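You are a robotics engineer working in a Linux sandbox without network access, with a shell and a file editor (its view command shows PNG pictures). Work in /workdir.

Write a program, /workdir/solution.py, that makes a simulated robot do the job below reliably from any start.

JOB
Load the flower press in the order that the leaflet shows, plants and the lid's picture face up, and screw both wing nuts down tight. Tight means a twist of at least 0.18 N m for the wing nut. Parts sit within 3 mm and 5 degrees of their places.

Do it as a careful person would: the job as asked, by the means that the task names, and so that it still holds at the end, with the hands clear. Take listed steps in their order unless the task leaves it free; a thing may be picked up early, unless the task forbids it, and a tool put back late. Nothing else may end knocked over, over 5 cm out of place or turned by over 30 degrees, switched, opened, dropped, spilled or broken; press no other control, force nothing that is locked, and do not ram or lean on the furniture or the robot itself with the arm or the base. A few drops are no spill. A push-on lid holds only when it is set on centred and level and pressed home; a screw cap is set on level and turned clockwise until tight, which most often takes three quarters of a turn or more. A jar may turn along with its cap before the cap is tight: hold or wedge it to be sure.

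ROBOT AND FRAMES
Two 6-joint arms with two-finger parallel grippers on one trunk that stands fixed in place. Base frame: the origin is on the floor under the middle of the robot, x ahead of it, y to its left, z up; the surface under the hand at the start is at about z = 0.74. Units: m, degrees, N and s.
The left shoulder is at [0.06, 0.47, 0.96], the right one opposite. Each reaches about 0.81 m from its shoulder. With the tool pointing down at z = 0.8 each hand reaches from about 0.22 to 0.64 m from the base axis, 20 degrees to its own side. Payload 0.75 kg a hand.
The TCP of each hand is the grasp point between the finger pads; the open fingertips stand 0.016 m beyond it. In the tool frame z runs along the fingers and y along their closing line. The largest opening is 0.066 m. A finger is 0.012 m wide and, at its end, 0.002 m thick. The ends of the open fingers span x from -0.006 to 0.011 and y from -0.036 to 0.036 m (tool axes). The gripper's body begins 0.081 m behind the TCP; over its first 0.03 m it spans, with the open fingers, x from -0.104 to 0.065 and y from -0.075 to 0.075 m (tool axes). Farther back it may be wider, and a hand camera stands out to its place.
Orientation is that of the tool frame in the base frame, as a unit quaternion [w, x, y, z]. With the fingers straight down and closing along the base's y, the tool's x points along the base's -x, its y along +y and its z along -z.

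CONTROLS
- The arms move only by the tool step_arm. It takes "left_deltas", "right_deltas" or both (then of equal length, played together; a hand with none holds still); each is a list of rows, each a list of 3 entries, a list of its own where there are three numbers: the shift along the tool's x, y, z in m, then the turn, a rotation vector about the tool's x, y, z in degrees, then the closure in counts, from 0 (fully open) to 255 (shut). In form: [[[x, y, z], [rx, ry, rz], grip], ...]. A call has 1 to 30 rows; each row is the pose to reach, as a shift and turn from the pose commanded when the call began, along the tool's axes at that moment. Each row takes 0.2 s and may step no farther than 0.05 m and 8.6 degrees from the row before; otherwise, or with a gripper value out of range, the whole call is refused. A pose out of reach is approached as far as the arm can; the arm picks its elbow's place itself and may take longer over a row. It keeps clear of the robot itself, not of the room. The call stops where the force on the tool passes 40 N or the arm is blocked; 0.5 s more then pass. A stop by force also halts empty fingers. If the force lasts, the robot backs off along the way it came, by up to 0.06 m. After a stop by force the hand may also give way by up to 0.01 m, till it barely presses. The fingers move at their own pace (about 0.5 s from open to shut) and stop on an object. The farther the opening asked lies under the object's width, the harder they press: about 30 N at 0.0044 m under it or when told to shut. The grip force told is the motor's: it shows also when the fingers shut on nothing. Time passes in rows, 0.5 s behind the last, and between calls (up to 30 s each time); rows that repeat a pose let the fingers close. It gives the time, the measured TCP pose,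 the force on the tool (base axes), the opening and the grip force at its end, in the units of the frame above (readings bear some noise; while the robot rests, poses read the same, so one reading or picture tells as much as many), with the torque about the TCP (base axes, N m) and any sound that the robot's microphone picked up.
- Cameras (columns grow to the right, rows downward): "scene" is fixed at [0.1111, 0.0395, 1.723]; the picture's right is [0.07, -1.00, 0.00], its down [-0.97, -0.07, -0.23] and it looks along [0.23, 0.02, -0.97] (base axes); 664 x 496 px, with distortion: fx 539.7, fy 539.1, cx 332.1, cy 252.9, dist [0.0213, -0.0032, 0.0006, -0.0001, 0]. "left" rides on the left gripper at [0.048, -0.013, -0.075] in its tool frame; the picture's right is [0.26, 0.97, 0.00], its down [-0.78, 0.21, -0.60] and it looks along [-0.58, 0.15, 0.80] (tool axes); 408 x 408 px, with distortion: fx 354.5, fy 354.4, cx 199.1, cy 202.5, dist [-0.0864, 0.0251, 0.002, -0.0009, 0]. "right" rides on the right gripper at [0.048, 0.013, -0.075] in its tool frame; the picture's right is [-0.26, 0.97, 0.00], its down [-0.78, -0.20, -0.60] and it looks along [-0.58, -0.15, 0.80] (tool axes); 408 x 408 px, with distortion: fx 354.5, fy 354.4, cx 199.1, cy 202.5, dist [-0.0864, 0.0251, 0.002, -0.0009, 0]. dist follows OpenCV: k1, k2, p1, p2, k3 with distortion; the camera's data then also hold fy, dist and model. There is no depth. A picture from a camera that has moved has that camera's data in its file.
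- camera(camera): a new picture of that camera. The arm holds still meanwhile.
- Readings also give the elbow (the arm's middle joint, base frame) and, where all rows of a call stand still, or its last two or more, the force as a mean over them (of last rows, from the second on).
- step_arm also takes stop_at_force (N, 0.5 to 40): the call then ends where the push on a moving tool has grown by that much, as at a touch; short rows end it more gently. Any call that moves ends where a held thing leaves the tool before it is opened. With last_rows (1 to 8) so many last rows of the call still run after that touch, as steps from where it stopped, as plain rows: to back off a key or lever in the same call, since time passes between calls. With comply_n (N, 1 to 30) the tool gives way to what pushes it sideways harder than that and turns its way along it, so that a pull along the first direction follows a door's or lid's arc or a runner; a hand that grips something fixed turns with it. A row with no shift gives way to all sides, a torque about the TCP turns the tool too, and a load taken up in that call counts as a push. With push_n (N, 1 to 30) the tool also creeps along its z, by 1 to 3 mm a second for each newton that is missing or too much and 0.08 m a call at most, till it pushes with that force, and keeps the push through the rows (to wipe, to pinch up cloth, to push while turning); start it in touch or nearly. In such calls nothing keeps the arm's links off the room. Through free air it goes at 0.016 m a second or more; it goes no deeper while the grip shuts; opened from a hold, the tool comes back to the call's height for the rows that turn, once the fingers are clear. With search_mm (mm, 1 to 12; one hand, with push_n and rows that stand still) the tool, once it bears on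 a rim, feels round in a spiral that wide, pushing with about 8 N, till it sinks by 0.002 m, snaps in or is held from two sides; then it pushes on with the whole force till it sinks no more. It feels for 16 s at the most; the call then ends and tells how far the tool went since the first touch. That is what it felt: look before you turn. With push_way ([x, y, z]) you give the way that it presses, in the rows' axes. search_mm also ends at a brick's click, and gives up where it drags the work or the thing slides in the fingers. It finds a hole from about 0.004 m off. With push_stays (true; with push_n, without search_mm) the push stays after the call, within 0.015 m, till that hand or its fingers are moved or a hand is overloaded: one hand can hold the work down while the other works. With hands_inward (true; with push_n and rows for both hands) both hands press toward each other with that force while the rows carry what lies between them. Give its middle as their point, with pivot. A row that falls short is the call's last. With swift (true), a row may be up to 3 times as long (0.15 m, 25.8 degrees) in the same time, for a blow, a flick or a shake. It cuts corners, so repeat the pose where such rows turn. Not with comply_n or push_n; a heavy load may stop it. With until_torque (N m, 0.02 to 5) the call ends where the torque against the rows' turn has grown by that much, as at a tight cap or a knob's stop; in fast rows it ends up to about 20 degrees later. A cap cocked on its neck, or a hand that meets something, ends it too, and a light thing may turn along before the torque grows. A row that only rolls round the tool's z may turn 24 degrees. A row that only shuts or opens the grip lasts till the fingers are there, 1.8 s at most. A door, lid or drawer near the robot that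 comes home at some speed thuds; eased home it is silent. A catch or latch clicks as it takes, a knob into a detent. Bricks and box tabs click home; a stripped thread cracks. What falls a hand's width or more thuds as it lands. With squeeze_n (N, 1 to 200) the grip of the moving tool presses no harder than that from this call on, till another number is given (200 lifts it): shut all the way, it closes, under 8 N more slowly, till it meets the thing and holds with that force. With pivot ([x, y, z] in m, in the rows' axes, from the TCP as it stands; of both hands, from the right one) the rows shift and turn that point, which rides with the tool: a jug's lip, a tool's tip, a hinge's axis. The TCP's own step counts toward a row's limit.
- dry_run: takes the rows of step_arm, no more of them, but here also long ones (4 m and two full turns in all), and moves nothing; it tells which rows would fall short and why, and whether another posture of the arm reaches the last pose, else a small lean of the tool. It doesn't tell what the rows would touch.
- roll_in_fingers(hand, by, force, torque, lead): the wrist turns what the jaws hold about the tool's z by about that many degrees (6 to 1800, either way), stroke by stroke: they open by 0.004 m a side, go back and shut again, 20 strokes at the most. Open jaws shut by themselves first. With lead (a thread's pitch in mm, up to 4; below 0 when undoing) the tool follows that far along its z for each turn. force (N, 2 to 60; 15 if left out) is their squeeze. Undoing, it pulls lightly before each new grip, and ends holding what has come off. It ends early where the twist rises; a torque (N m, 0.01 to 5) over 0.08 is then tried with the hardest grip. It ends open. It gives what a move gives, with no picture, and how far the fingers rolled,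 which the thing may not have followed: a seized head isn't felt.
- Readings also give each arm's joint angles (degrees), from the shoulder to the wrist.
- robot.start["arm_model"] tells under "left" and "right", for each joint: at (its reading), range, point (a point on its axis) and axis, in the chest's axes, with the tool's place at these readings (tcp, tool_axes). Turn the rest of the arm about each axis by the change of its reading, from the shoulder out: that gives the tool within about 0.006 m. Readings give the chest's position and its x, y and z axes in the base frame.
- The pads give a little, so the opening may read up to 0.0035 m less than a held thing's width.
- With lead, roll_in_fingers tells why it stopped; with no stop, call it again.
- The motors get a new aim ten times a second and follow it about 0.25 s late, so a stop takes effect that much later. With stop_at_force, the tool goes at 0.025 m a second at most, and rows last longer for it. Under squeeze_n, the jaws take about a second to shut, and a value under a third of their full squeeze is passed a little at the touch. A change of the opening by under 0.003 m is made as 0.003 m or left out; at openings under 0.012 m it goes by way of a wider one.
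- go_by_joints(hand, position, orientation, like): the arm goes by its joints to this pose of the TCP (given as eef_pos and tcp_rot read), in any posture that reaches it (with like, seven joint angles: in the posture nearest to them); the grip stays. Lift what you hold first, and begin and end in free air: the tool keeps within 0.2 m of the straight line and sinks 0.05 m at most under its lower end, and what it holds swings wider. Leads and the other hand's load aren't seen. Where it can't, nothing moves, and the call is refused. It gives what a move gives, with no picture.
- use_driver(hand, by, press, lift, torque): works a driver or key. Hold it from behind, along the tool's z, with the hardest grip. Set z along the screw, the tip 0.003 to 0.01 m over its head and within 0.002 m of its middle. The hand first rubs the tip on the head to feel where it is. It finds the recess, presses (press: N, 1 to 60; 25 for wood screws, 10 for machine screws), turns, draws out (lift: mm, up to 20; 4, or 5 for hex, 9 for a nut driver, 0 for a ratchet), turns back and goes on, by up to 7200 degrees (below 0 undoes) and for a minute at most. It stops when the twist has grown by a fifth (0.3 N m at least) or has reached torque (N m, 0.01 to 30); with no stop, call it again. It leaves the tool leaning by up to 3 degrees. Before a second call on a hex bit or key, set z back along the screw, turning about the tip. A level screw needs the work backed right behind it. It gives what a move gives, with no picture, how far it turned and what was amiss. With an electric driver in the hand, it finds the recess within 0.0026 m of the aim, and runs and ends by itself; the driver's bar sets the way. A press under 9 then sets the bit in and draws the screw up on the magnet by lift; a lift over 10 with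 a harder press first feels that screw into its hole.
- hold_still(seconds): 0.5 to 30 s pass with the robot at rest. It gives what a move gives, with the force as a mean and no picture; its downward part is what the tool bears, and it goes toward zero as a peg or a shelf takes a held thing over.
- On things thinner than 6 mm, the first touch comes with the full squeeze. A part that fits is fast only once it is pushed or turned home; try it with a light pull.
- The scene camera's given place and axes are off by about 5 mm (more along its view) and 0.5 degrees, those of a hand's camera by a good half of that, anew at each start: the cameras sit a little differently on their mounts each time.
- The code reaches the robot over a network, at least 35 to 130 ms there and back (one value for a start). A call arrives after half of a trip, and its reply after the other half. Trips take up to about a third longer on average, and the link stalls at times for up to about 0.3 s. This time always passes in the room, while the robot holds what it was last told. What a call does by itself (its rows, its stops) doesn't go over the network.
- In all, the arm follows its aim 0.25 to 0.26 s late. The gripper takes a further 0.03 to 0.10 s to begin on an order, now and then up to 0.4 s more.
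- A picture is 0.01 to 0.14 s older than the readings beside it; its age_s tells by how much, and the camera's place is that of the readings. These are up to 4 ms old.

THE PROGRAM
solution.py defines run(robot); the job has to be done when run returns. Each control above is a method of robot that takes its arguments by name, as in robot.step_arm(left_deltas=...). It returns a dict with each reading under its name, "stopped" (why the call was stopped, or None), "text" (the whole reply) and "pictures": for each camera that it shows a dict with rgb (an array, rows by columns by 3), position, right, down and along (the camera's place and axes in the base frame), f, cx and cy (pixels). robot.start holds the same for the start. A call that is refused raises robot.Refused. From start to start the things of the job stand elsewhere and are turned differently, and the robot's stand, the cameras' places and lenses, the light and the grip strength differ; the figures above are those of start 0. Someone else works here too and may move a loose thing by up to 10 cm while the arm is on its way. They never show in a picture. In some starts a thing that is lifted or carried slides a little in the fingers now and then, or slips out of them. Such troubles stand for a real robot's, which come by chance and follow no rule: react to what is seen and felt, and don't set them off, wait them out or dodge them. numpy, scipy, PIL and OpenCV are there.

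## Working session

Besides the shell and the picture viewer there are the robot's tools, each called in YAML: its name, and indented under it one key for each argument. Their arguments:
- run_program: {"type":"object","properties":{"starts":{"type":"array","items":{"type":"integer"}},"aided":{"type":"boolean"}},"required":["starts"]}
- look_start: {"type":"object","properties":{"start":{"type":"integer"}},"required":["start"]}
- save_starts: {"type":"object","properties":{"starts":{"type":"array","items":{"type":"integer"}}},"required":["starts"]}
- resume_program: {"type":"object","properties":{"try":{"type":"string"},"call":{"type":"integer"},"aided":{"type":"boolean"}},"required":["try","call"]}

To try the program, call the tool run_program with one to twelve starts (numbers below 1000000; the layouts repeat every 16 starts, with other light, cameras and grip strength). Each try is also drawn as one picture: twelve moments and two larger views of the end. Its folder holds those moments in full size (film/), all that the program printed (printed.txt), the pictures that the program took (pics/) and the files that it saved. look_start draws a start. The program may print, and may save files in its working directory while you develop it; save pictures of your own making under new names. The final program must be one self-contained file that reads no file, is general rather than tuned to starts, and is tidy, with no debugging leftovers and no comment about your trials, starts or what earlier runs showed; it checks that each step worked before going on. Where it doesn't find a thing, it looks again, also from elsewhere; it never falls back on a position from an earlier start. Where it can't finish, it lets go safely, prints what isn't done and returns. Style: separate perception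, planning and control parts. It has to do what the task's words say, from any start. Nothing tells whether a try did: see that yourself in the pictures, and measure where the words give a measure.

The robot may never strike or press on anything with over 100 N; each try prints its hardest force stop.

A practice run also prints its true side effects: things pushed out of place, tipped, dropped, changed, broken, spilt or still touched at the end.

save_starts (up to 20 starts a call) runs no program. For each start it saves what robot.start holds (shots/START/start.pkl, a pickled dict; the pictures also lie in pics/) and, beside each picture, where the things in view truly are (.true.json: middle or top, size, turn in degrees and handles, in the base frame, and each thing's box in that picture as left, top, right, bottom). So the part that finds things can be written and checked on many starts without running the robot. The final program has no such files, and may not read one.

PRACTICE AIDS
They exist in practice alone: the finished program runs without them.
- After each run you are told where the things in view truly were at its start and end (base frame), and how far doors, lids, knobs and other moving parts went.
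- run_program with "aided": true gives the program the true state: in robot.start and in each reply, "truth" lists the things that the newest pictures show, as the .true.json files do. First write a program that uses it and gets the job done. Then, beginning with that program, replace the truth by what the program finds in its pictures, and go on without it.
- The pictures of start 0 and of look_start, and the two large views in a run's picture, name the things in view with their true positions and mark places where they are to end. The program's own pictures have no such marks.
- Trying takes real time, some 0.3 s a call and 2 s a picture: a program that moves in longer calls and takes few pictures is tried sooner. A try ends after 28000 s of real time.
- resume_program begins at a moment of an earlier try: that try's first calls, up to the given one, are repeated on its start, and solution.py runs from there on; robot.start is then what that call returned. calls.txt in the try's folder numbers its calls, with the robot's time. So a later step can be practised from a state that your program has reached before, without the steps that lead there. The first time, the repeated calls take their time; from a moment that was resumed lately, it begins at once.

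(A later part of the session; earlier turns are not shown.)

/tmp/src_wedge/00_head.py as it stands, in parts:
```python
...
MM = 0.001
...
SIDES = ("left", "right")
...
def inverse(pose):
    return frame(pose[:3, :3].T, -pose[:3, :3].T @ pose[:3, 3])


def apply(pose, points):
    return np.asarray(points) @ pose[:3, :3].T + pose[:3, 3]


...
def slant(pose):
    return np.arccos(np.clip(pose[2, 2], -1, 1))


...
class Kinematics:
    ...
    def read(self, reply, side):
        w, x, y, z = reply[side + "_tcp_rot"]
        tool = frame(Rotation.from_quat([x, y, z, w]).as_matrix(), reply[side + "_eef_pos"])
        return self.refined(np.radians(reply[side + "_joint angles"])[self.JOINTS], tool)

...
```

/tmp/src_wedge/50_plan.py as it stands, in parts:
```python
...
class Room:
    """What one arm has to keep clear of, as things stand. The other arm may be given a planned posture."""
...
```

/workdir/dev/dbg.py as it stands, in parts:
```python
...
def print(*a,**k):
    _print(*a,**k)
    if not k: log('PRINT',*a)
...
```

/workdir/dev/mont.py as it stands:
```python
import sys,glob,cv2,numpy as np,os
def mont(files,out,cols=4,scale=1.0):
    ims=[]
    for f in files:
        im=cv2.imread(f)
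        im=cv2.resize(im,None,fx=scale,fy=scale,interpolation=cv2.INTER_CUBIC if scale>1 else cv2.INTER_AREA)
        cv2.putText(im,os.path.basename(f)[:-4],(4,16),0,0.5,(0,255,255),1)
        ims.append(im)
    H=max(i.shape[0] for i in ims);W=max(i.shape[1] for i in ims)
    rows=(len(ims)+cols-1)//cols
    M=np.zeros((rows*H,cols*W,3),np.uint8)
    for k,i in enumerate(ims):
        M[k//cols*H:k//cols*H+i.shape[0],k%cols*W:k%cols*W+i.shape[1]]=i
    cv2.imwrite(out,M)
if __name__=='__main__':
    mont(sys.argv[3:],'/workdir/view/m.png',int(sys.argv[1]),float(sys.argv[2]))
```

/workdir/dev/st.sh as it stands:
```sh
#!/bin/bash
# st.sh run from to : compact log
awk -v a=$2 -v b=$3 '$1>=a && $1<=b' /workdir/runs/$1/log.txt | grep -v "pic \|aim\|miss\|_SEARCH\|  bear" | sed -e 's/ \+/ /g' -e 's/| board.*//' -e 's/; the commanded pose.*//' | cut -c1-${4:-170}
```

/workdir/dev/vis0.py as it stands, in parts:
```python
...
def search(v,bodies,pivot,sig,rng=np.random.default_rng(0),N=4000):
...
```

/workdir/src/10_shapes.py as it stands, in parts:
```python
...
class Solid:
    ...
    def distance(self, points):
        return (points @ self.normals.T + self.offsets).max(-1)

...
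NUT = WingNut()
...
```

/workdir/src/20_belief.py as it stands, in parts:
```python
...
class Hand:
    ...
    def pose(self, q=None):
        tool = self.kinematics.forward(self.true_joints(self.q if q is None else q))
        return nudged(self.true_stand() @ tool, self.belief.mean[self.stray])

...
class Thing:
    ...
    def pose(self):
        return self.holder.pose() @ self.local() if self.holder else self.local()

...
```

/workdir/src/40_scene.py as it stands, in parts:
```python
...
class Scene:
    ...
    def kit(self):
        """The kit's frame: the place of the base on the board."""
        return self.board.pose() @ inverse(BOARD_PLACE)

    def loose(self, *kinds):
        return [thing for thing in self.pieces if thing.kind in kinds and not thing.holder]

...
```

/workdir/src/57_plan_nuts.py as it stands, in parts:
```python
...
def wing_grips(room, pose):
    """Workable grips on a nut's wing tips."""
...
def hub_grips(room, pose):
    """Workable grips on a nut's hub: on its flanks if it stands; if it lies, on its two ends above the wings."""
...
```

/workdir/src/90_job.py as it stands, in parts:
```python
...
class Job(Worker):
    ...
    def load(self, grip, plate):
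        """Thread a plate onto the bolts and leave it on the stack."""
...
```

View /workdir/view/m.png

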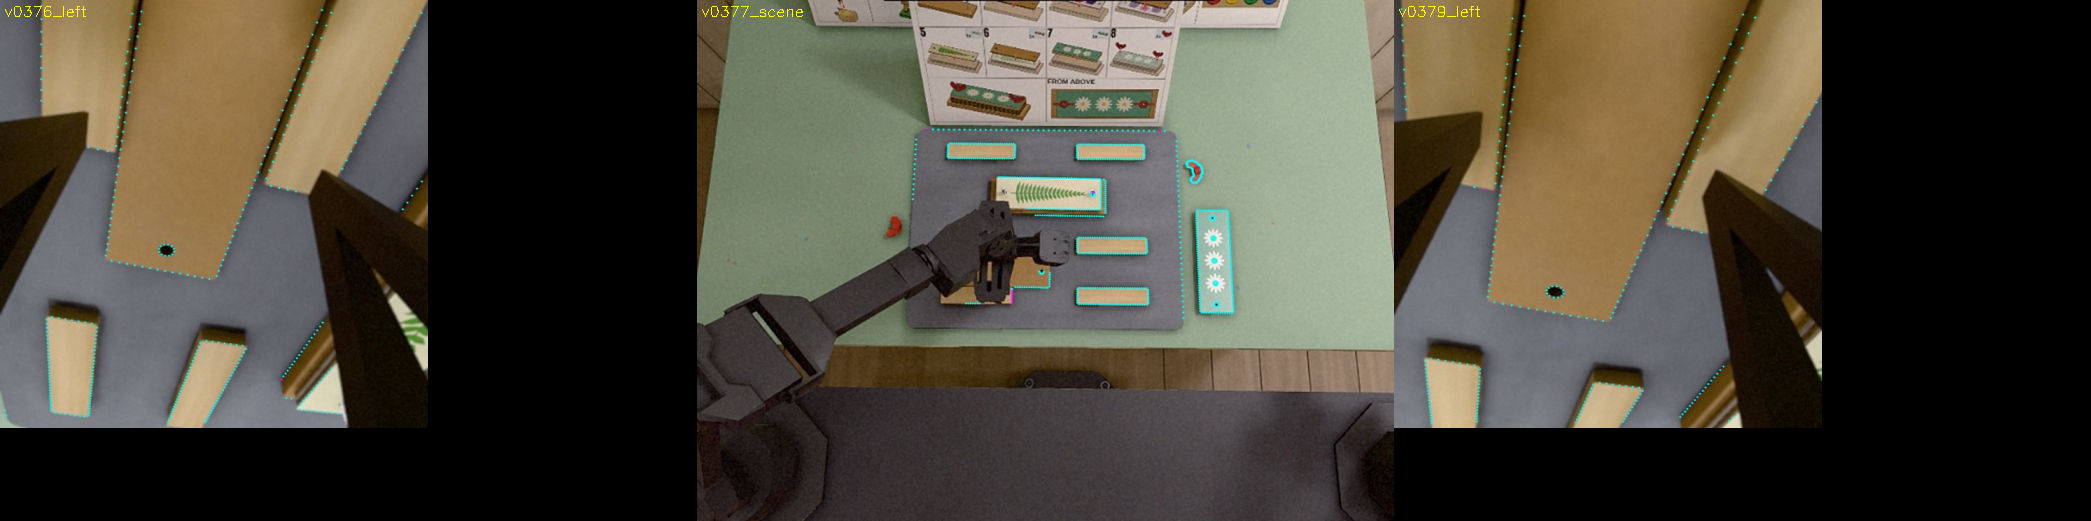

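```bash
cd /workdir; sed -n 1,202p src/30_find.py; dev/st.sh 047_start100 395 620 170 | grep -v "  vs"
```

```text
# ======================================================================================================
# Perception II: finding things anywhere in pictures
# ======================================================================================================

# A colour is log(red / green), log(blue / green) and log(brightness), against the board's; then its tolerances
PALETTE = {"board": ((0, 0, 0), (0.06, 0.06, 0.4)),
           "table": ((-0.16, -0.28, 0.45), (0.06, 0.08, 0.35)),
           "wood": ((0.32, -0.63, 0.22), (0.08, 0.16, 0.33)),
           "white": ((0.04, -0.18, 0.95), (0.09, 0.15, 0.33)),
           "leaf": ((-0.23, -0.56, 0.42), (0.14, 0.22, 0.4)),
           "teal": ((-0.30, -0.21, 0.58), (0.11, 0.08, 0.38)),
           "petal": ((0.6, 0.6, 0.1), (0.45, 0.45, 0.55))}
USUAL_BOARD_COLOUR = np.array([-0.02, 0.08, 4.33])
RED = len(PALETTE)


def grid(x, y, step, z=0.0):
    """Points over a level oblong, in rows along y and columns along x."""
    columns, rows = np.meshgrid(np.arange(x[0], x[1] + step / 2, step), np.arange(y[0], y[1] + step / 2, step))
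    return np.dstack([columns, rows, np.full(rows.shape, z)])


class Pattern:
    """Patches of points in a thing's frame, each with a colour and how much that colour there speaks for the thing."""

    def __init__(self, *patches):
        self.points = np.vstack([points for points, _, _ in patches])
        self.colours = np.concatenate([np.full(len(p), list(PALETTE).index(colour)) for p, colour, _ in patches])
        self.weights = np.concatenate([np.full(len(p), weight / len(p)) for p, _, weight in patches])


def beside(shape, distance, every=2):
    """Points at a distance outside a slab's rim."""
    return (shape.points + distance * shape.normals)[shape.edge < 4][::every]


def plate_pattern(kind):
    shape = PLATES.get(kind, BASE)
    points = np.r_[grid((-0.063, 0.063), (-0.014, 0.014), 0.007).reshape(-1, 3), beside(shape, -0.004)]
    x, y = points[:, :2].T / MM
    if kind == "fern":
        outside = np.maximum(np.abs(y) - 19 * (65 - x) / 120, -55 - x)
    else:
        outside = np.min([np.hypot(x - flower, y) for flower in (-42, 0, 42)], 0) - 17
    ground, figure = {"pansy": ("white", "petal"), "fern": ("white", "leaf"), "lid": ("teal", "white")}.get(
        kind, ("wood", "wood"))
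    return Pattern((points[outside > 4], ground, 0.6), (points[outside < -3], figure, 0.4), (points, "board", -0.6),
                   (beside(shape, 0.005), ground, -0.4))


PATTERNS = {kind: plate_pattern(kind) for kind in list(PLATES) + ["base"]}
PATTERNS["kit"] = Pattern((apply(BOARD_PLACE, beside(BOARD, -0.008, 1)), "board", 0.6),
                          (apply(BOARD_PLACE, beside(BOARD, 0.008, 1)), "board", -0.6),
                          (beside(BASE, -0.006), "wood", 0.4), (beside(BASE, 0.008), "wood", -0.3))


class Sight:
    """A picture from a place that is taken as known: how like each colour its pixels are, where nothing hides them."""

    def __init__(self, view, screens):
        camera = view.camera.pose()
        self.view, self.screens, self.to_camera = copy.copy(view), screens, inverse(camera)
        self.view.camera = Thing(view.camera.belief, camera)
        pixels = grid((2, view.size[0] - 2), (2, view.size[1] - 2), 4)[..., :2]
        ground = self.view.on_level(pixels, REST_Z)
        clear = ~hidden(screens, camera[:3, 3], ground, 4 * MM)
        self.clear = cv2.resize(np.float32(clear.reshape(pixels.shape[:2])), view.size.tolist())
        self.clear[[0, -1]] = self.clear[:, [0, -1]] = 0
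        distances = np.linalg.norm(ground - camera[:3, 3], axis=1)
        smooth = cv2.GaussianBlur(view.image, (0, 0), 0.002 * view.focal[0] / np.percentile(distances, 25))
        red, green, blue = np.moveaxis(np.log(smooth + 8), -1, 0)
        colours = np.dstack([red - green, blue - green, (red + green + blue) / 3])
        on_table = clear & (np.linalg.norm(ground[:, :2] - WORK_MIDDLE, axis=1) < 0.3)
        colours -= self._board_colour(view.sample(pixels, colours).reshape(-1, 3)[on_table])
        maps = [np.exp(-0.5 * np.square((colours - mean) / width).sum(2)) for mean, width in PALETTE.values()]
        self.maps = np.float32(np.dstack(maps + [redness(view.image)]) * self.clear[..., None])

    @staticmethod
    def _board_colour(colours):
        """The colour that this camera gives the board, judged from samples that are mostly of board and table."""
        means, widths = np.transpose([PALETTE["board"], PALETTE["table"]], (1, 0, 2))
        offsets, board = (colours[:, None] - means).reshape(-1, 3), USUAL_BOARD_COLOUR
        for slack in (2, 1.5, 1):
            weights = np.exp(-0.5 * np.square((offsets - board) / (slack * widths.mean(0))).sum(1))
            board = (weights @ offsets + 10 * board) / (weights.sum() + 10)
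        return board


def likeness(sights, points, colours):
    """How like these colours the points look, on average over the sights that show them."""
    total, seen = 0, 0
    for sight in sights:
        pixels = np.clip(sight.view.pixels(apply(sight.to_camera, points)) + 0.5, 0, sight.view.size - 1).astype(int)
        total = total + sight.maps[pixels[..., 1], pixels[..., 0], colours]
        seen = seen + sight.clear[pixels[..., 1], pixels[..., 0]]
    return total / np.maximum(seen, 1)


def rating(sights, pattern, poses):
    """From 0 to 1: how well a pattern agrees with the sights at each of the poses."""
    points = pattern.points @ poses[:, :3, :3].transpose(0, 2, 1) + poses[:, None, :3, 3]
    return likeness(sights, points, pattern.colours) @ pattern.weights


def scan(sights, pattern, area, yaws, count):
    """The level poses over a grid of points at which a pattern agrees best with the sights, well apart."""
    step = area[0, 1, 0] - area[0, 0, 0]
    charts = {colour: np.float32(likeness(sights, area, colour)) for colour in set(pattern.colours)}
    reach = int(np.linalg.norm(pattern.points, axis=1).max() / step) + 1
    responses = []
    for yaw in yaws:
        columns, rows = np.rint(apply(turn(z=yaw), pattern.points)[:, :2] / step).astype(int).T + reach
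        kernels = np.zeros((len(PALETTE), 2 * reach + 1, 2 * reach + 1), np.float32)
        np.add.at(kernels, (pattern.colours, rows, columns), pattern.weights)
        responses.append(sum(cv2.filter2D(chart, -1, kernels[colour], borderType=cv2.BORDER_CONSTANT)
                             for colour, chart in charts.items()))
    response, best_yaw, poses = np.max(responses, 0), np.argmax(responses, 0), []
    for _ in range(count):
        cell = np.unravel_index(response.argmax(), response.shape)
        poses.append(frame(origin=area[cell]) @ turn(z=yaws[best_yaw[cell]]))
        response[np.all(np.abs(apply(inverse(poses[-1]), area)[..., :2]) < (0.11, 0.04), -1)] = -1
    return poses


def seek(sights, pattern, pose, deviations, rng):
    """The pose near a given one at which a pattern agrees best with the sights, and how well it does."""
    def score(poses, _):
        surprise = np.square(twists_from(pose, poses) / (deviations + 1e-9)).sum(1)
        return rating(sights, pattern, poses) - 0.002 * surprise

    stages = ((0, 25, 0.5), (0, 15, 0.3), (0, 10, 0.2), (0, 6, 0.1), (0, 4, 0.05), (0, 1, 0))
    factor = np.diag(deviations)
    return anneal(score, scattered(np.tile(pose, (1200, 1, 1)), factor, rng), factor, stages, rng, population=400)


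def red_spots(sights, area):
    """The middles of the red patches over a grid of points that are large enough for a nut, the largest first."""
    chart = cv2.GaussianBlur(np.float32(likeness(sights, area, RED)), (0, 0), 0.007 / (area[0, 1, 0] - area[0, 0, 0]))
    spots = []
    while chart.max() > 0.12:
        near = np.linalg.norm(area - area[np.unravel_index(chart.argmax(), chart.shape)], axis=2) < 0.028
        spots.append(chart[near] @ area[near] / chart[near].sum())
        chart[near] = 0
    return spots


class Silhouette:
    """The red patch around a spot of one sight, to be compared with nut poses."""

    SIZE = 72

    def __init__(self, sight, spot):
        self.view, self.to_camera = sight.view, sight.to_camera
        self.step = self.view.focal[0] * 0.080 / max(apply(self.to_camera, spot)[2], 0.05) / self.SIZE
        self.corner = self.view.project(spot) - self.step * (self.SIZE - 1) / 2
        pixels = self.corner + self.step * grid((0, self.SIZE - 1), (0, self.SIZE - 1), 1)[..., :2]
        behind = hidden(sight.screens, inverse(self.to_camera)[:3, 3], self.view.on_level(pixels, spot[2]))
        self.clear = (self.view.shows(pixels) & ~behind.reshape(pixels.shape[:2])) * 1.0
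        self.red = redness(self.view.sample(pixels)) * self.clear

    def worth(self):
        """How much of the nut this sight shows, and how finely."""
        return self.red.sum() * self.step

    def overlap(self, pose):
        """Intersection and union of the patch and a nut at this pose."""
        mask = np.zeros(self.red.shape, np.uint8)
        for solid in NUT.solids:
            corners = (self.view.pixels(apply(self.to_camera @ pose, solid.corners)) - self.corner) / self.step
            cv2.fillConvexPoly(mask, cv2.convexHull((corners * 16).astype(np.int32)), 1, shift=4)
        common = (mask * self.red).sum()
        return common, (mask * self.clear).sum() + self.red.sum() - common


def seek_nut(sights, poses, deviations, rng):
    """The pose of a nut, starting from some guesses, that best explains its red patches, and how well it does."""
    patches = [Silhouette(sight, apply(poses[0], NUT.middle)) for sight in sights]
    patches = sorted((patch for patch in patches if patch.clear.any()), key=Silhouette.worth)[-4:]
    centred = frame(origin=-NUT.middle)

    def score(candidates, _):
        counts = np.array([np.sum([(0, 1)] + [p.overlap(pose @ centred) for p in patches], 0) for pose in candidates])
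        return counts[:, 0] / counts[:, 1]

    stages = ((0, 20, 1.0), (0, 15, 0.7), (0, 10, 0.5), (0, 6, 0.3), (0, 4, 0.2), (0, 1, 0))
    pose, match = anneal(score, np.array(poses) @ inverse(centred), np.diag(deviations), stages, rng, population=240)
    return pose @ centred, match


def find_nut(sights, spot, rng):
    """The pose of a nut with its middle near a spot, and how well it explains the sights.

    Standing, lying and upside down are searched apart, as their silhouettes can be much alike.
    """
    found = []
    for attitudes in ([(0, 0)], [(118, 0), (96, 11), (96, -11), (60, 0)], [(140, 0), (180, 0)]):
        guesses = [frame(origin=spot) @ turn(z=yaw * DEG) @ turn(x=tilt * DEG) @ turn(z=roll * DEG)
                   @ frame(origin=-NUT.middle) for tilt, roll in attitudes for yaw in range(0, 360, 15)]
        found.append(seek_nut(sights, guesses, spread(3, 9), rng))
    return max(found, key=lambda entry: entry[1])
 401 867 => nut@[558 265 755] t96
 401 867 vs nut[0 0 0] y-0 t96/96
 401 867 EXAMINE nut@[ 535 -139 757] t119
 409 894 => nut@[ 534 -139 758] t114
 409 894 vs nut[ 0 -1 1] y-0 t114/118
 409 894 MOVE_NUT nut@[558 265 755] t96 left
 409 894 TAKE nut@[558 265 755] t96 grip(left w40 lean96 x-1 c1.3)->[350 54 754] t90 lean12
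 416 922 vs nut[0 0 1] y-0 t97/96
 418 924 vs nut[0 0 1] y-0 t96/96
 427 934 vs nut[0 0 1] y1 t95/96
 427 934 SET_DOWN nut@[559 265 799] t95 grip(left w40 lean95 x-2 c0.2)->[350 54 754] t90 lean14
 430 944 vs nut[-1 -1 1] y-0 t91/91
 435 954 EXAMINE nut@[350 54 754] t90
 443 974 => nut@[351 56 754] t90
 443 974 vs nut[0 1 0] y-1 t90/96
 443 974 MOVE_NUT nut@[351 56 754] t90 left
 443 974 TAKE nut@[351 56 754] t90 grip(left w40 lean54 x-1 c4.0)->[429 265 747] t7 lean47
 447 984 vs nut[0 0 0] y-0 t91/96
 449 986 vs nut[0 0 0] y-0 t92/96
 459 997 vs nut[0 0 1] y-0 t95/96
 459 997 SET_DOWN nut@[353 59 794] t95 grip(left w40 lean57 x-1 c2.4)->[429 265 747] t7 lean50
 463 1012 vs nut[0 0 0] y4 t10/9
 468 1020 EXAMINE nut@[429 265 747] t7
 474 1034 => nut@[429 264 746] t0
 474 1034 vs nut[0 0 0] y-0 t0/0
 474 1034 MOVE_NUT nut@[ 534 -139 757] t114 left
 474 1034 TAKE nut@[ 534 -139 757] t114 grip(right w40 lean120 x0 c1.7)->[355 55 754] t90 lean30
 481 1059 vs nut[0 0 0] y-0 t115/118
 483 1061 vs nut[0 0 0] y-0 t115/118
 491 1069 vs nut[0 0 0] y-0 t116/119
 491 1069 SET_DOWN nut@[ 533 -141 799] t116 grip(right w40 lean121 x0 c0.8)->[355 55 754] t90 lean31
 494 1077 vs nut[0 1 0] y-0 t88/91
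 499 1085 EXAMINE nut@[355 55 754] t90
 508 1111 => nut@[353 57 758] t115
 508 1111 vs nut[0 0 1] y1 t115/118
 508 1111 MOVE_NUT nut@[353 57 758] t115 left
 508 1111 TAKE nut@[353 57 758] t115 grip(left w40 lean104 x0 c0.9)->[438 144 754] t90 lean14
 513 1132 vs nut[0 0 0] y2 t114/118
 515 1134 vs nut[0 0 0] y2 t115/118
 523 1143 vs nut[-1 -1 1] y-1 t118/118
 523 1143 SET_DOWN nut@[352 58 803] t118 grip(left w40 lean107 x-0 c0.2)->[438 144 754] t90 lean17
 525 1148 vs nut[1 0 1] y-0 t89/91
 530 1156 EXAMINE nut@[438 144 754] t90
 535 1165 => nut@[436 143 754] t99
 535 1165 vs nut[0 1 0] y0 t99/96
 535 1165 MOVE_NUT nut@[436 143 754] t99 left
 535 1165 TAKE nut@[436 143 754] t99 grip(left w40 lean75 x1 c7.9)->[426 205 749] t21 lean54
 541 1187 vs nut[0 0 1] y1 t100/96
 543 1189 vs nut[0 0 1] y1 t100/96
 551 1197 vs nut[0 0 1] y1 t98/96
 551 1197 SET_DOWN nut@[436 144 802] t98 grip(left w40 lean73 x1 c5.4)->[426 205 749] t21 lean53
 552 1205 TEXT stopped in row 24 (left hand): the held thing left the tool
 552 1205 !! the left arm was stopped in row 24 (left hand): the held thing left the tool
 552 1205 !! the left arm was stopped in row 24 (left hand): the held thing left the tool
 552 1205 PRINT Trying again, as the left arm was stopped in row 24 (left hand): the held thing left the tool
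 552 1205 RECOVER
 561 1224 SURVEY
 585 1292 FIND_PRESS 
 585 1292 -> True
 585 1292 => base@[565 53 758] t0 nut@[429 227 753] t82 nut@[435 258 755] t92
 585 1292 vs nut[-1 0 2] y1 t82/96 nut[ -1 -10 -2] y-52 t92/0
 585 1292 EXAMINE nut@[429 227 753] t82
 590 1319 !! a nut is not where it was
 590 1319 PRINT Trying again, as a nut is not where it was
 590 1319 RECOVER
 596 1330 SURVEY
 618 1388 FIND_PRESS 
 618 1388 -> True
 618 1388 => base@[565 53 758] t0 nut@[429 228 753] t90 nut@[435 259 753] t89
 618 1388 vs nut[0 1 0] y0 t90/96 nut[ 0 -8 -3] y-54 t89/0
 618 1388 EXAMINE nut@[429 228 753] t90
```

```bash
cd /workdir; dev/st.sh 047_start111 0 2000 190 | grep -v "  vs\|^ *[0-9]* *[0-9]* vs\|FIND_PRESS\|-> True\|AT \[\|HOLD_OVER\|SEAT" | head -40; python3 - <<'E'
import json
for s in list(range(16))+[31,47]:
    T=json.load(open(f'/workdir/shots/{s}/pics/000_scene.true.json'))['things']
    print(s,[(int(t['centre'][0]*1000),int(t['centre'][1]*1000),int(t['yaw']),t['tilt']) for t in T if t['name']=='wing nut'])
E
```

```text
 0 0 SURVEY
 23 63 => base@[565 196 758] t0 lid@[428 93 769] t1 card@[650 311 759] t0 card@[477 311 759] t0 card@[389 311 759] t0 pansy@[390 80 757] t0 nut@[502 445 748] t101 nut@[593 -53 747] t81
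 23 63 LOAD grip(left w56 lean8 x0 c1.3)->[565 196 762] t0 lean8 card@[477 311 759] t0
 23 63 TAKE card@[477 311 759] t0 grip(left w56 lean8 x0 c1.3)->[565 196 762] t0 lean8
 71 172 PUT_ASIDE lid@[428 93 769] t0
 71 172 TAKE lid@[428 93 769] t0 grip(left w56 lean0 x0 c1.9)->[477 310 767] t0 lean0
 88 212 SET_DOWN lid@[427 97 811] t1 grip(left w56 lean0 x0 c1.9)->[477 310 767] t0 lean0
 96 227 SURVEY
 116 281 => base@[567 195 758] t0 lid@[477 311 767] t0 card@[649 311 759] t0 card@[389 310 759] t0 fern@[478 80 757] t0 pansy@[390 80 757] t0 nut@[501 444 748] t95 nut@[593 -52 747] t81
 116 281 LOAD grip(left w56 lean8 x0 c1.3)->[567 195 764] t0 lean8 pansy@[390 80 757] t0
 116 281 TAKE pansy@[390 80 757] t0 grip(left w56 lean8 x0 c1.3)->[567 195 764] t0 lean8
 152 359 LOAD grip(left w56 lean8 x0 c1.4)->[570 194 768] t0 lean8 card@[389 310 759] t0
 152 359 TAKE card@[389 310 759] t0 grip(left w56 lean8 x0 c1.4)->[570 194 768] t0 lean8
 190 426 LOAD grip(left w56 lean8 x-15 c1.4)->[571 193 770] t0 lean8 fern@[478 80 757] t0
 190 426 TAKE fern@[478 80 757] t0 grip(left w56 lean8 x-15 c1.4)->[571 193 770] t0 lean8
 228 491 LOAD grip(left w56 lean16 x-15 c2.1)->[573 192 774] t0 lean16 card@[649 311 759] t0
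 228 491 TAKE card@[649 311 759] t0 grip(left w56 lean16 x-15 c2.1)->[573 192 774] t0 lean16
 245 524 !! no free way for the right arm
 245 524 !! no free way for the right arm
 245 524 PRINT Trying again, as no free way for the right arm
 245 524 RECOVER
 254 552 SURVEY
 276 610 => base@[573 193 758] t0 lid@[477 311 767] t0 card@[651 311 759] t0 nut@[501 444 749] t106 nut@[593 -52 747] t78
 276 610 LOAD grip(left w56 lean16 x-15 c2.2)->[573 193 774] t0 lean16 card@[651 311 759] t0
 276 610 TAKE card@[651 311 759] t0 grip(left w56 lean16 x-15 c2.2)->[573 193 774] t0 lean16
 313 689 LOAD grip(left w56 lean8 x0 c1.5)->[575 192 786] t0 lean8 lid@[477 311 767] t0
 313 689 TAKE lid@[477 311 767] t0 grip(left w56 lean8 x0 c1.5)->[575 192 786] t0 lean8
 368 790 EXAMINE nut@[500 444 748] t96
 376 812 => nut@[501 444 750] t100
 376 812 EXAMINE nut@[593 -52 748] t86
 387 855 => nut@[594 -53 748] t86
 387 855 MOVE_NUT nut@[501 444 750] t100 left
 387 855 TAKE nut@[501 444 750] t100 grip(left w40 lean100 x-0 c1.8)->[483 186 754] t90 lean12
 403 894 SET_DOWN nut@[503 445 796] t96 grip(left w40 lean96 x0 c0.0)->[483 186 754] t90 lean7
 410 907 EXAMINE nut@[483 186 754] t90
 417 926 => nut@[483 189 756] t95
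 417 926 MOVE_NUT nut@[483 189 756] t95 left
 417 926 TAKE nut@[483 189 756] t95 grip(left w40 lean59 x-1 c4.8)->[389 194 747] t7 lean53
 433 948 SET_DOWN nut@[481 189 800] t97 grip(left w40 lean61 x-2 c2.8)->[389 194 747] t7 lean55
 441 971 EXAMINE nut@[389 194 747] t7
0 [(458, 309, -91, 96), (544, -110, 91, 118)]
1 [(429, 397, -40, 96), (495, 1, -77, 96)]
2 [(421, 308, 55, 96), (478, -185, -142, 96)]
3 [(360, 347, 72, 96), (452, -123, 6, 122)]
4 [(563, 256, 86, 96), (537, -142, 125, 118)]
5 [(457, 373, 48, 118), (459, -91, 128, 96)]
6 [(514, 338, -130, 118), (446, -43, 105, 96)]
7 [(500, 261, 49, 96), (512, -145, -98, 96)]
8 [(473, 252, 78, 118), (509, -127, -146, 96)]
9 [(506, 301, -156, 123), (477, -198, -70, 96)]
10 [(468, 300, -134, 118), (369, -138, 134, 96)]
11 [(482, 272, -45, 118), (526, -159, 53, 118)]
12 [(528, 207, -89, 96), (529, -127, 102, 118)]
13 [(451, 318, 171, 96), (557, -210, -164, 96)]
14 [(461, 443, 122, 132), (344, -22, -168, 118)]
15 [(483, 450, -69, 96), (580, -34, -161, 89)]
31 [(483, 450, -69, 96), (580, -34, -161, 89)]
47 [(483, 450, -69, 96), (580, -34, -161, 89)]
```

```bash
cd /workdir; dev/st.sh 047_start111 360 390 190 | grep "vs\|=>"; dev/st.sh 047_start111 441 520 170 | head -12; cat dev/n1.py | head -50; sed -n 1,135p src/20_belief.py
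```

```text
 360 781 vs lid[1 0 0] y0 t1/1
 363 784 vs lid[0 0 0] y0 t1/1 base[ 1 -1 0] y0 t0/0
 368 790 vs lid[0 0 0] y1 t0/0 base[1 0 0] y1 t0/0
 376 812 => nut@[501 444 750] t100
 376 812 vs nut[-1 0 1] y-1 t100/96
 387 855 => nut@[594 -53 748] t86
 387 855 vs nut[1 1 0] y0 t86/89
 441 971 EXAMINE nut@[389 194 747] t7
 448 991 => nut@[389 194 746] t0
 448 991 vs nut[-1 0 0] y0 t0/0
 448 991 MOVE_NUT nut@[593 -52 748] t86 left
 448 991 PRINT Trying again, as a wing nut is out of reach
 448 991 RECOVER
 454 1004 SURVEY
 476 1066 FIND_PRESS 
 476 1066 -> True
 476 1066 => base@[577 191 758] t0 nut@[389 195 746] t3 nut@[593 -52 746] t74
 476 1066 vs nut[-1 0 0] y1 t3/0 nut[0 1 1] y-1 t74/89
 476 1066 EXAMINE nut@[389 195 746] t3
exec(open('/workdir/dev/env.py').read())
import json
def layout(s):
    st=pickle.load(open(f'/workdir/shots/{s}/start.pkl','rb'));T=json.load(open(f'/workdir/shots/{s}/pics/000_scene.true.json'))['things']
    sc=Scene(st);b=[t for t in T if t['name']=='flower press base'][0];pose=shift(*b['centre'][:2],BASE_Z)@turn(z=-np.pi/2)
    sc.board=Thing(sc.belief,pose@BOARD_PLACE,spread(1,1),shape=BOARD,kind='board');ob=inverse(BOARD_PLACE)
    sc.base=Thing(sc.belief,ob,spread(1,1),sc.board,BASE,'base');sc.fixtures=[sc.board,sc.base]+[Thing(sc.belief,ob@p,None,sc.board,REST,'rest') for p in REST_PLACES]
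    return sc,T
def stacked(s):
    sc,T=layout(s)
    for k in LEAFLET_ORDER: assert sc.seat(sc._add(k,sc.kit()@shift(z=sc.stack_height()+PLATES[k].thickness),spread(1,1)))
    return sc,[t for t in T if t['name']=='wing nut']
if __name__=='__main__':
 if sys.argv[1]=='turn':
  for s in range(16):
    sc,_=stacked(s);P=plan_turning(sc);out=str(s)
    for b,(side,pl) in enumerate(P):
        out+=' | %s %s r%.3f'%(side[0],pl[:2,3],bolt_reach(sc,b,side,sc.kit()@pl))
        if pl[:2,3].any():
            g=plan_slide(sc,sc.kit()@pl);out+=' NONE' if g is None else ' (%s lean%.0f x%.0f %s)'%(g.side[0],slant(g.tool@DOWN)/DEG,apply(g.tool,FINGERTIP)[0]/MM,(inverse(sc.kit())@g.goal)[:2,3])
    print(out)
 else:
  for s,N in pickle.load(open('/workdir/dev/nutposes.pkl','rb'))[:-2]:
    sc,_=stacked(s);c=apply(N,NUT.corners);d=(floor(sc.slabs(),c)-c[:,2]).max();N=raised(N,d if abs(d)<.002 else 0)
    P=plan_turning(sc);turner=P[int(N[1,3]<sc.kit()[1,3])][0]
    n=sc._add('nut',N,spread(1,1));out='%d tilt %d %s:'%(s,slant(N)/DEG,turner[0]);t0=time.time()
    for k in range(4):
        if plan_nut_pick(sc,n,turner): out+=' OK';break
        g=plan_nut_move(sc,n,turner)
        if g is None: out+=' NONE';break
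        out+=' | %s w%d m%.1f pick %d place %d rest %d %s'%(g.side[0],g.width*1000,pad_margin(apply(inverse(g.tool),NUT.TIPS)).min()*1000,slant(n.pose()@g.tool@DOWN)/DEG,slant(g.goal@g.tool@DOWN)/DEG,slant(g.goal)/DEG,((inverse(sc.kit())@g.goal)[:3,3]*1000).round())
        spot=np.r_[apply(g.goal,NUT.middle)[:2],apply(g.goal,NUT.corners)[:,2].min()]
        n.put(resting_on(spot,turn(z=heading(g.goal)) if slant(g.goal)<.6 else frame(g.goal[:3,:3])@turn(x=np.sign(g.goal[2,1])*6*DEG)@turn(z=11*DEG)),spread(1,1))
    print(out,'%.1fs'%(time.time()-t0))


# ======================================================================================================
# Perception I: what is believed about cameras, hands and things, and how pictures correct it
# ======================================================================================================

class Belief:
    """Everything that is uncertain, as one Gaussian. Its owners keep the index of their own part."""

    def __init__(self):
        self.mean, self.covariance = np.zeros(0), np.zeros((0, 0))

    def add(self, deviations):
        count = len(deviations)
        self.mean = np.pad(self.mean, (0, count))
        self.covariance = np.pad(self.covariance, (0, count))
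        index = np.arange(len(self.mean) - count, len(self.mean))
        self.loosen(index, deviations)
        return index

    def loosen(self, index, deviations, keep=1.0):
        """Keep a share of what is known of a part, and add new doubt."""
        self.mean[index] *= keep
        self.covariance[index] *= keep
        self.covariance[:, index] *= keep
        self.covariance[index, index] += np.square(deviations)

    def sensitivity(self, items):
        """How the poses of the items move with the state: six rows for each."""
        matrix = np.zeros((6 * len(items), len(self.mean)))
        for row, item in enumerate(items):
            pose = item.pose()
            for i in item.index():
                self.mean[i] += 1e-6
                moved = item.pose()
                self.mean[i] -= 1e-6
                spin = moved[:3, :3] @ pose[:3, :3].T
                matrix[6 * row:6 * row + 6, i] = np.r_[moved[:3, 3] - pose[:3, 3], spin[[2, 0, 1], [1, 2, 0]]] / 1e-6
        return matrix

    def doubt(self, item):
        """Covariance of an item's pose."""
        matrix = self.sensitivity([item])
        return matrix @ self.covariance @ matrix.T


class Hand:
    """Where a tool truly is for what the motors read: offsets of joints and stand, and give under load."""

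    STRAY = spread(0.5, 0.12)

    def __init__(self, belief, kinematics, q):
        self.belief, self.kinematics, self.q, self.gap = belief, kinematics, q, OPEN_GAP
        self.offsets = belief.add(np.array([0.9, 0.9, 0.9, 2.8, 2.8, 2.8]) * DEG)
        self.give = belief.add(np.array([0, 0.15, 0.2, 0.6, 0.6, 0]) * DEG)
        self.stand = belief.add(spread(12, (0.3, 0.3, 0.05)))
        self.stray = belief.add(self.STRAY)

    def index(self):
        return np.r_[self.offsets, self.give, self.stand, self.stray]

    def moved_to(self, q, gap):
        """Take new readings. What the model cannot explain is forgotten as the posture changes."""
        keep = np.exp(-np.linalg.norm(q - self.q) / (40 * DEG) - 0.02)
        self.belief.loosen(self.stray, self.STRAY * np.sqrt(1 - keep ** 2), keep)
        self.q, self.gap = q, gap

    def true_joints(self, q):
        state = self.belief.mean
        return q + state[self.offsets] + state[self.give] * self.kinematics.load(q)

    def true_stand(self):
        shoulder = frame(origin=self.kinematics.shoulder)
        return nudged(shoulder, self.belief.mean[self.stand]) @ inverse(shoulder)

    def distance(self, point):
        """How far a point lies from the shoulder, seen from above."""
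        return np.linalg.norm((point - apply(self.true_stand(), self.kinematics.shoulder))[:2])

    def pose(self, q=None):
        tool = self.kinematics.forward(self.true_joints(self.q if q is None else q))
        return nudged(self.true_stand() @ tool, self.belief.mean[self.stray])

    def posture(self, tool, margin=0.0):
        """The readings at which the tool truly has this pose, or None where the arm cannot work."""
        state = self.belief.mean
        goal = inverse(self.true_stand()) @ nudged(tool, -state[self.stray])
        if self.kinematics.stretch(goal) > 0.998:
            return None
        true = self.kinematics.posture(goal)
        q = true - state[self.offsets] - state[self.give] * self.kinematics.load(true)
        return q if self.kinematics.comfortable(q, margin) else None

    def parts(self, q=None, gap=None):
        q = self.q if q is None else q
        links = [(solid, self.true_stand() @ pose) for solid, pose in link_parts(self.kinematics, self.true_joints(q))]
        return gripper_parts(self.pose(q), self.gap if gap is None else gap) + links


class Thing:
    """A camera or a body. Its pose is an uncertain twist of an anchor, in the room or on its holder."""

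    def __init__(self, belief, anchor, deviations=None, holder=None, shape=None, kind=None):
        self.belief, self.anchor, self.holder, self.shape, self.kind = belief, anchor, holder, shape, kind
        self.own = belief.add([] if deviations is None else deviations)

    def index(self):
        return np.r_[self.own, self.holder.index()] if self.holder else self.own

    def carried(self):
        return isinstance(self.holder, Hand)

    def local(self):
        return nudged(self.anchor, self.belief.mean[self.own]) if len(self.own) else self.anchor

    def pose(self):
        return self.holder.pose() @ self.local() if self.holder else self.local()

    def put(self, pose, deviations, holder=None):
        """Start afresh from a pose in the room; the deviations are along the holder's axes."""
        self.holder, self.anchor = holder, inverse(holder.pose()) @ pose if holder else pose
        self.belief.loosen(self.own, deviations, keep=0.0)

    def loosen(self, deviations):
        self.belief.loosen(self.own, deviations)

    def parts(self):
        pose = self.pose()
        return [(solid, pose) for solid in self.shape.solids]


class View:
    """A picture, with the lens model and the camera that took it."""

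    def __init__(self, picture, camera):
```

```bash
cd /workdir; export OMP_NUM_THREADS=1; sed -n 155,215p src/10_shapes.py; ls runs/047_start111/v03[78]*; cat > /tmp/a.py <<'E'
exec(open('dev/env.py').read())
sc,A,rest,c=load('runs/047_start111/s0448.pkl')
n=sc.loose('nut');n=[x for x in n if slant(x.pose())>.5][0];P=n.pose();print(P[:3]*[1,1,1,1000]);print('kit',apply(inverse(sc.kit()),P[:3,3]),'tips',apply(P,NUT.TIPS)/MM)
for side in SIDES:
    room=Room(sc,side,ignore=[n],other_arm=False);print(side,sc.hands[side].distance(P[:3,3]),len(wing_grips(room,P)),len(hub_grips(room,P)))
E
python3 /tmp/a.py; python3 dev/mont.py 3 0.7 runs/047_start111/v038*
```

```text
    def outline(self, eye, reach):
        return self.points, self.tangents, self.edge

    @staticmethod
    def contrast(profiles, inside, edge):
        """Edge strength: the first rise from black."""
        level = profiles.max(2)
        return level[:, 2:] - level[:, :-2], 15 / (15 + np.maximum.accumulate(level, 1)[:, :-2])


def redness(colours):
    """From 0 to 1: how surely colours belong to a wing nut."""
    red, green, blue = np.moveaxis(colours, -1, 0)
    return np.clip(((red - np.maximum(green, blue) - 0.6 * np.abs(green - blue)) / (red + green + 25) - 0.1) / 0.3, 0, 1)


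class WingNut:
    """A wing nut. Its origin is the middle of its underside, with z along the bore and x along the wings."""

    SWELL = 0.0
    HUB = (8.0, 7.2, 12.1)  # radius at the foot and at the top, and height (mm)
    WING = [(6.5, 2), (12.8, 2.8), (18.9, 10.3), (20, 14), (18.8, 19.2), (15.5, 21), (10.8, 20.3), (5.9, 12)]
    WING_THICKNESS = 3.5
    TIPS = np.array([[-0.020, 0, 0.014], [0.020, 0, 0.014]])

    def __init__(self):
        foot, top, height = np.array(self.HUB) * MM
        wing = np.array([(x, y * self.WING_THICKNESS / 2, z) for x, z in self.WING for y in (-1, 1)]) * MM
        self.solids = [Solid(np.r_[ring(foot, 20), ring(top, 20, height)]), Solid(wing), Solid(wing * [-1, 1, 1])]
        self.corners = np.vstack([solid.corners for solid in self.solids])
        self.border = np.array([solid.corners.mean(0) for solid in self.solids])
        self.rim, self.middle = self.corners, np.array([0, 0, 0.010])

    def outline(self, eye, reach):
        """Points, tangents and part numbers of the silhouette."""
        sight = unit(self.middle - eye)
        across = unit(np.cross(sight, np.eye(3)[np.abs(sight).argmin()]))
        points, tangents, edge = [], [], []
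        for number, solid in enumerate(self.solids):
            rays = solid.corners - eye
            flat = rays @ np.c_[across, np.cross(across, sight)] / (rays @ sight)[:, None]
            loop = solid.corners[ConvexHull(flat).vertices]
            runs = np.roll(loop, -1, 0) - loop
            ends = np.cumsum(np.linalg.norm(runs, axis=1))
            marks = np.arange(0.5 * MM, ends[-1], 1.2 * MM)
            run = np.searchsorted(ends, marks)
            rim = loop[run] + runs[run] + unit(runs[run]) * (marks - ends[run])[:, None]
            free = ~hidden([(other, np.eye(4)) for other in self.solids if other is not solid], eye,
                           2 * rim - eye, 0.6 * MM)
            points.append(rim[free])
            tangents.append(unit(runs[run])[free])
            edge.append(np.full(free.sum(), number))
        return np.vstack(points), np.vstack(tangents), np.concatenate(edge)

    @staticmethod
    def contrast(profiles, inside, edge):
        """Edge strength: the fall of redness."""
        level = redness(profiles)
        return 60 * (level[:, :-2] - level[:, 2:]), 1.0


runs/047_start111/v0373_left.jpg
runs/047_start111/v0375_left.jpg
runs/047_start111/v0376_left.jpg
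runs/047_start111/v0381_right.jpg
runs/047_start111/v0386_right.jpg
runs/047_start111/v0387_right.jpg
[[ -0.94   0.02  -0.33 593.36]
 [ -0.33  -0.06   0.94 -52.4 ]
 [ -0.     1.     0.07 748.1 ]]
kit [ 0.25  0.03 -0.01] tips [[607.62 -32.6  749.04]
 [569.87 -45.82 749.03]]
left 0.7342925213740015 0 0
right 0.6729629166213219 0 0
```

View /workdir/view/m.png

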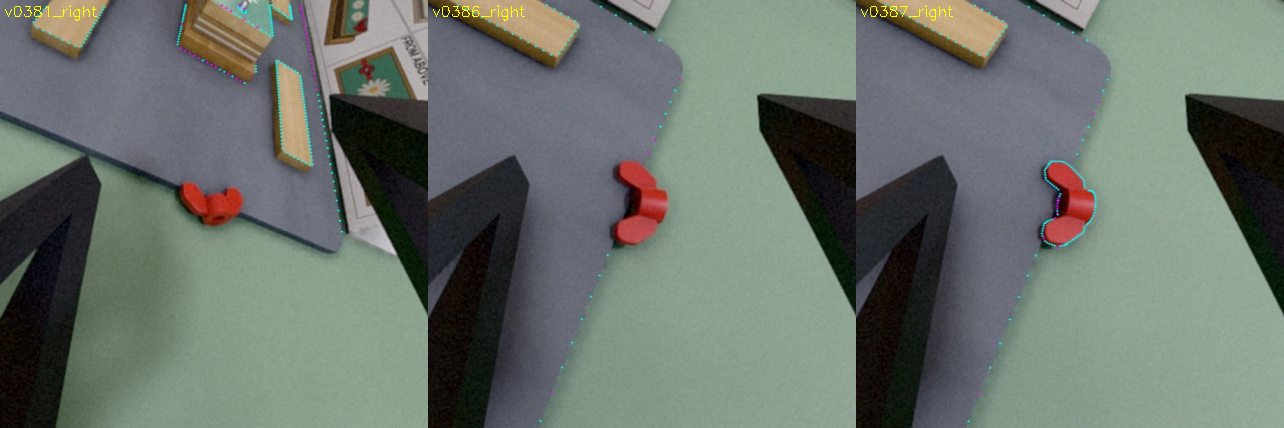

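```bash
cd /workdir; f(){ grep -v "aim\|miss" runs/047_start$1/log.txt | grep -m1 -B$3 "!! $2" | sed -e 's/ \+/ /g' -e 's/| board.*//' | cut -c1-160; echo; }; f 104 "the pansy is not" 8; f 104 "the left arm cannot" 8;  f 101 "the press is not to" 12; f 110 "the left hand does not" 8; f 102 "a wing nut has turned" 9
```

```text
 76 185 pic scene 0.94 782 | base 132/132 lid 35/35 card 52/52 card 118/118 fern 29/29 nut 86/101 nut 102/105
 76 185 vs pansy[ 1 -2 2] y2 t10/19
 76 185 HOLD_OVER_BOLTS pansy@[326 -5 809] t10 grip(left w56 lean8 x-15 c1.3)->[503 108 764] t0 lean8 [-0. -0. 36.] 
 81 200 pic left 0.62 125 | lid 9/22 fern 14/15 pansy 32/89
 81 200 pic right 0.90 425 | base 78/80 card 86/86 card 21/21 fern 47/48 nut 50/79
 81 200 _SEARCH pansy@[500 113 823] t1 [499.2 112.4 822. ] 
 81 200 -> False
 81 200 vs base[0 1 0] y0 t0/0 pansy[1 2 4] y2 t1/9
 81 200 !! the pansy is not where it was

 408 967 vs nut[2 0 0] y1 t94/96
 408 967 MOVE_NUT nut@[461 252 758] t116 left
 408 967 TAKE nut@[461 252 758] t116 grip(left w40 lean80 x0 c13.0)->[413 254 758] t21 lean59
 415 988 pic left 0.91 147 | nut 90/105
 415 988 pic scene 0.97 781 | base 60/74 lid 144/147 nut 52/57 nut 103/105
 415 988 vs nut[-1 0 1] y0 t117/118
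 417 991 pic left 0.91 124 | nut 93/106
 417 991 vs nut[-1 0 1] y0 t118/118
 418 993 !! the left arm cannot reach

 16 49 pic right 0.89 702 | base 127/132 card 78/78 card 129/129 card 122/123 pansy 94/94
 18 53 pic right 0.92 582 | base 107/117 card 116/116 card 142/142 card 142/142
 20 59 pic right 0.91 623 | base 129/132 card 64/64 card 142/142 card 127/127 pansy 34/34
 22 68 FIND_PRESS 
 22 68 pic cand base@[477 157 758] t0 share 0.51
 22 68 pic cand base@[477 157 758] t0 share 0.53
 22 68 pic cand base@[477 157 758] t0 share 0.53
 22 68 pic cand base@[477 157 758] t0 share 0.55
 22 68 pic cand base@[297 285 758] t0 share 0.14
 22 68 pic cand base@[560 279 758] t0 share 0.12
 22 68 pic cand base@[385 282 758] t0 share 0.04
 22 68 -> False
 22 68 !! the press is not to be seen

 271 569 MOVE_NUT nut@[350 -31 758] t118 left
 271 569 TAKE nut@[350 -31 758] t118 grip(left w40 lean82 x-0 c13.7)->[372 349 758] t21 lean61
 276 585 pic left 0.97 142 | nut 104/105
 276 585 pic scene 0.97 579 | base 51/51 lid 169/171 nut 90/102
 276 585 vs nut[0 0 0] y-0 t119/118
 278 587 pic left 0.98 125 | nut 104/105
 278 587 vs nut[0 0 0] y-0 t119/118
 284 593 pic left 0.99 117 | nut 106/106
 285 597 !! the left hand does not hold what it should

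 621 1504 pic right 0.82 120 | nut 79/104
 621 1504 pic scene 0.94 818 | base 70/84 lid 160/160 nut 80/100
 621 1504 vs nut[ 0 -1 0] y1 t99/96
 623 1506 pic right 0.89 122 | nut 91/104
 623 1506 vs nut[-1 -1 0] y0 t99/96
 626 1509 pic right 0.93 128 | nut 100/107
 628 1511 pic right 0.97 111 | nut 86/87
 630 1514 pic right 0.92 118 | nut 80/88
 630 1514 vs nut[0 0 2] y-0 t95/96
 630 1514 !! a wing nut has turned in the fingers
```

```bash
cd /workdir; for s in 97 101 102 103 104 108 110; do echo "== $s"; grep -E "SCREW_DOWN|SLIDE_PRESS|CHECK_N|twist" runs/047_start$s/log.txt | python3 -c "
import sys,re
last=None;out=[];n=0
for l in sys.stdin:
    if 'twist' in l:
        m=re.search(r'base \[ *(\d+) +(-?\d+) +\d+\] y(\S+)',l)
        if m: last='(%s,%s,%s)'%m.groups()
    else:
        if last: out.append(last);last=None
        out.append(re.sub(r' +',' ',l.strip())[:34].split(' ',2)[2].replace('SCREW_DOWN','S').replace(' left','').replace('0.0016','').replace('SLIDE_PRESS','SLIDE'))
print(' '.join(out))
"; done; dev/st.sh 047_start104 1030 1128 150 | grep -v twist
```

```text
== 97
S 0  (489,168,-92) S 1  (491,183,-105) S 0 -inf (470,199,-102) S 1 -inf (473,203,-108) SLIDE [0. 0. 0.] CHECK_NUTS S 1 -inf (402,174,-169) SLIDE [0. 0. 0.]
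== 101
S 0  (448,156,-92) S 1  (458,160,-101) S 0 -inf (440,174,-105) S 1 -inf (450,178,-112) SLIDE [0. 0. 0.] CHECK_NUTS
== 102
S 0  (490,217,-88) S 1  (476,229,-95) S 0 -inf (465,236,-92) S 1 -inf (462,248,-91) SLIDE [0. 0. 0.] SLIDE [0. 0. 0.] CHECK_NUTS S 0 -inf (500,208,-93) S 1 -inf (503,208,-96) SLIDE [0. 0. 0.] CHECK_NUTS
== 103
S 0  (498,109,-94) SLIDE [-70. -30. 0. S 1  (469,182,-96) S 0 -inf (460,192,-90) S 1 -inf (460,198,-93) SLIDE [0. 0. 0.] SLIDE [0. 0. 0.] CHECK_NUTS
== 104
S 0  (499,110,-92) SLIDE [-40. -30. 0. S 1  (488,163,-107) S 0 -inf (468,176,-107) S 1 -inf (472,192,-119) SLIDE [0. 0. 0.] SLIDE [0. 0. 0.] SLIDE [0. 0. 0.] CHECK_NUTS
== 108
S 0  (493,82,-90) SLIDE [-90. -30. 0. S 1  (462,181,-99) S 0 -inf (458,190,-93) S 1 -inf (460,194,-97) SLIDE [0. 0. 0.] CHECK_NUTS SLIDE [-80. -30. 0. S 1 -inf (463,164,-91) SLIDE [0. 0. 0.] CHECK_NUTS
== 110
S 0  (431,219,-92) S 1  (439,229,-104) S 0 -inf (424,242,-95) S 1 -inf (429,252,-96) SLIDE [0. 0. 0.] CHECK_NUTS
1030 2349 -> False
1036 2360 -> True
1042 2369 STROKE 
1043 2373 TEXT stopped in row 11 (left hand): the torque grew by the amount asked
1043 2373 TIGHTEN 
1052 2384 -> True
1052 2384 -> True
1060 2397 FIND_PRESS 
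1060 2397 -> True
1060 2397 SLIDE_PRESS [0. 0. 0.]
1066 2414 vs base[-15 1 0] y0 t0/0
1068 2416 vs base[-15 1 0] y0 t0/0
1083 2440 FIND_PRESS 
1083 2440 -> True
1083 2440 SLIDE_PRESS [0. 0. 0.]
1087 2447 vs base[-1 0 0] y0 t0/0
1089 2450 vs base[-1 0 0] y0 t0/0
1107 2473 FIND_PRESS 
1107 2473 -> True
1107 2473 SLIDE_PRESS [0. 0. 0.]
1111 2480 vs base[-1 1 0] y0 t0/0
1113 2482 vs base[-2 1 0] y0 t0/0
1128 2501 FIND_PRESS 
1128 2501 -> True
1128 2501 CHECK_NUTS
1128 2501 EXAMINE nut@[493 196 786] t0
```

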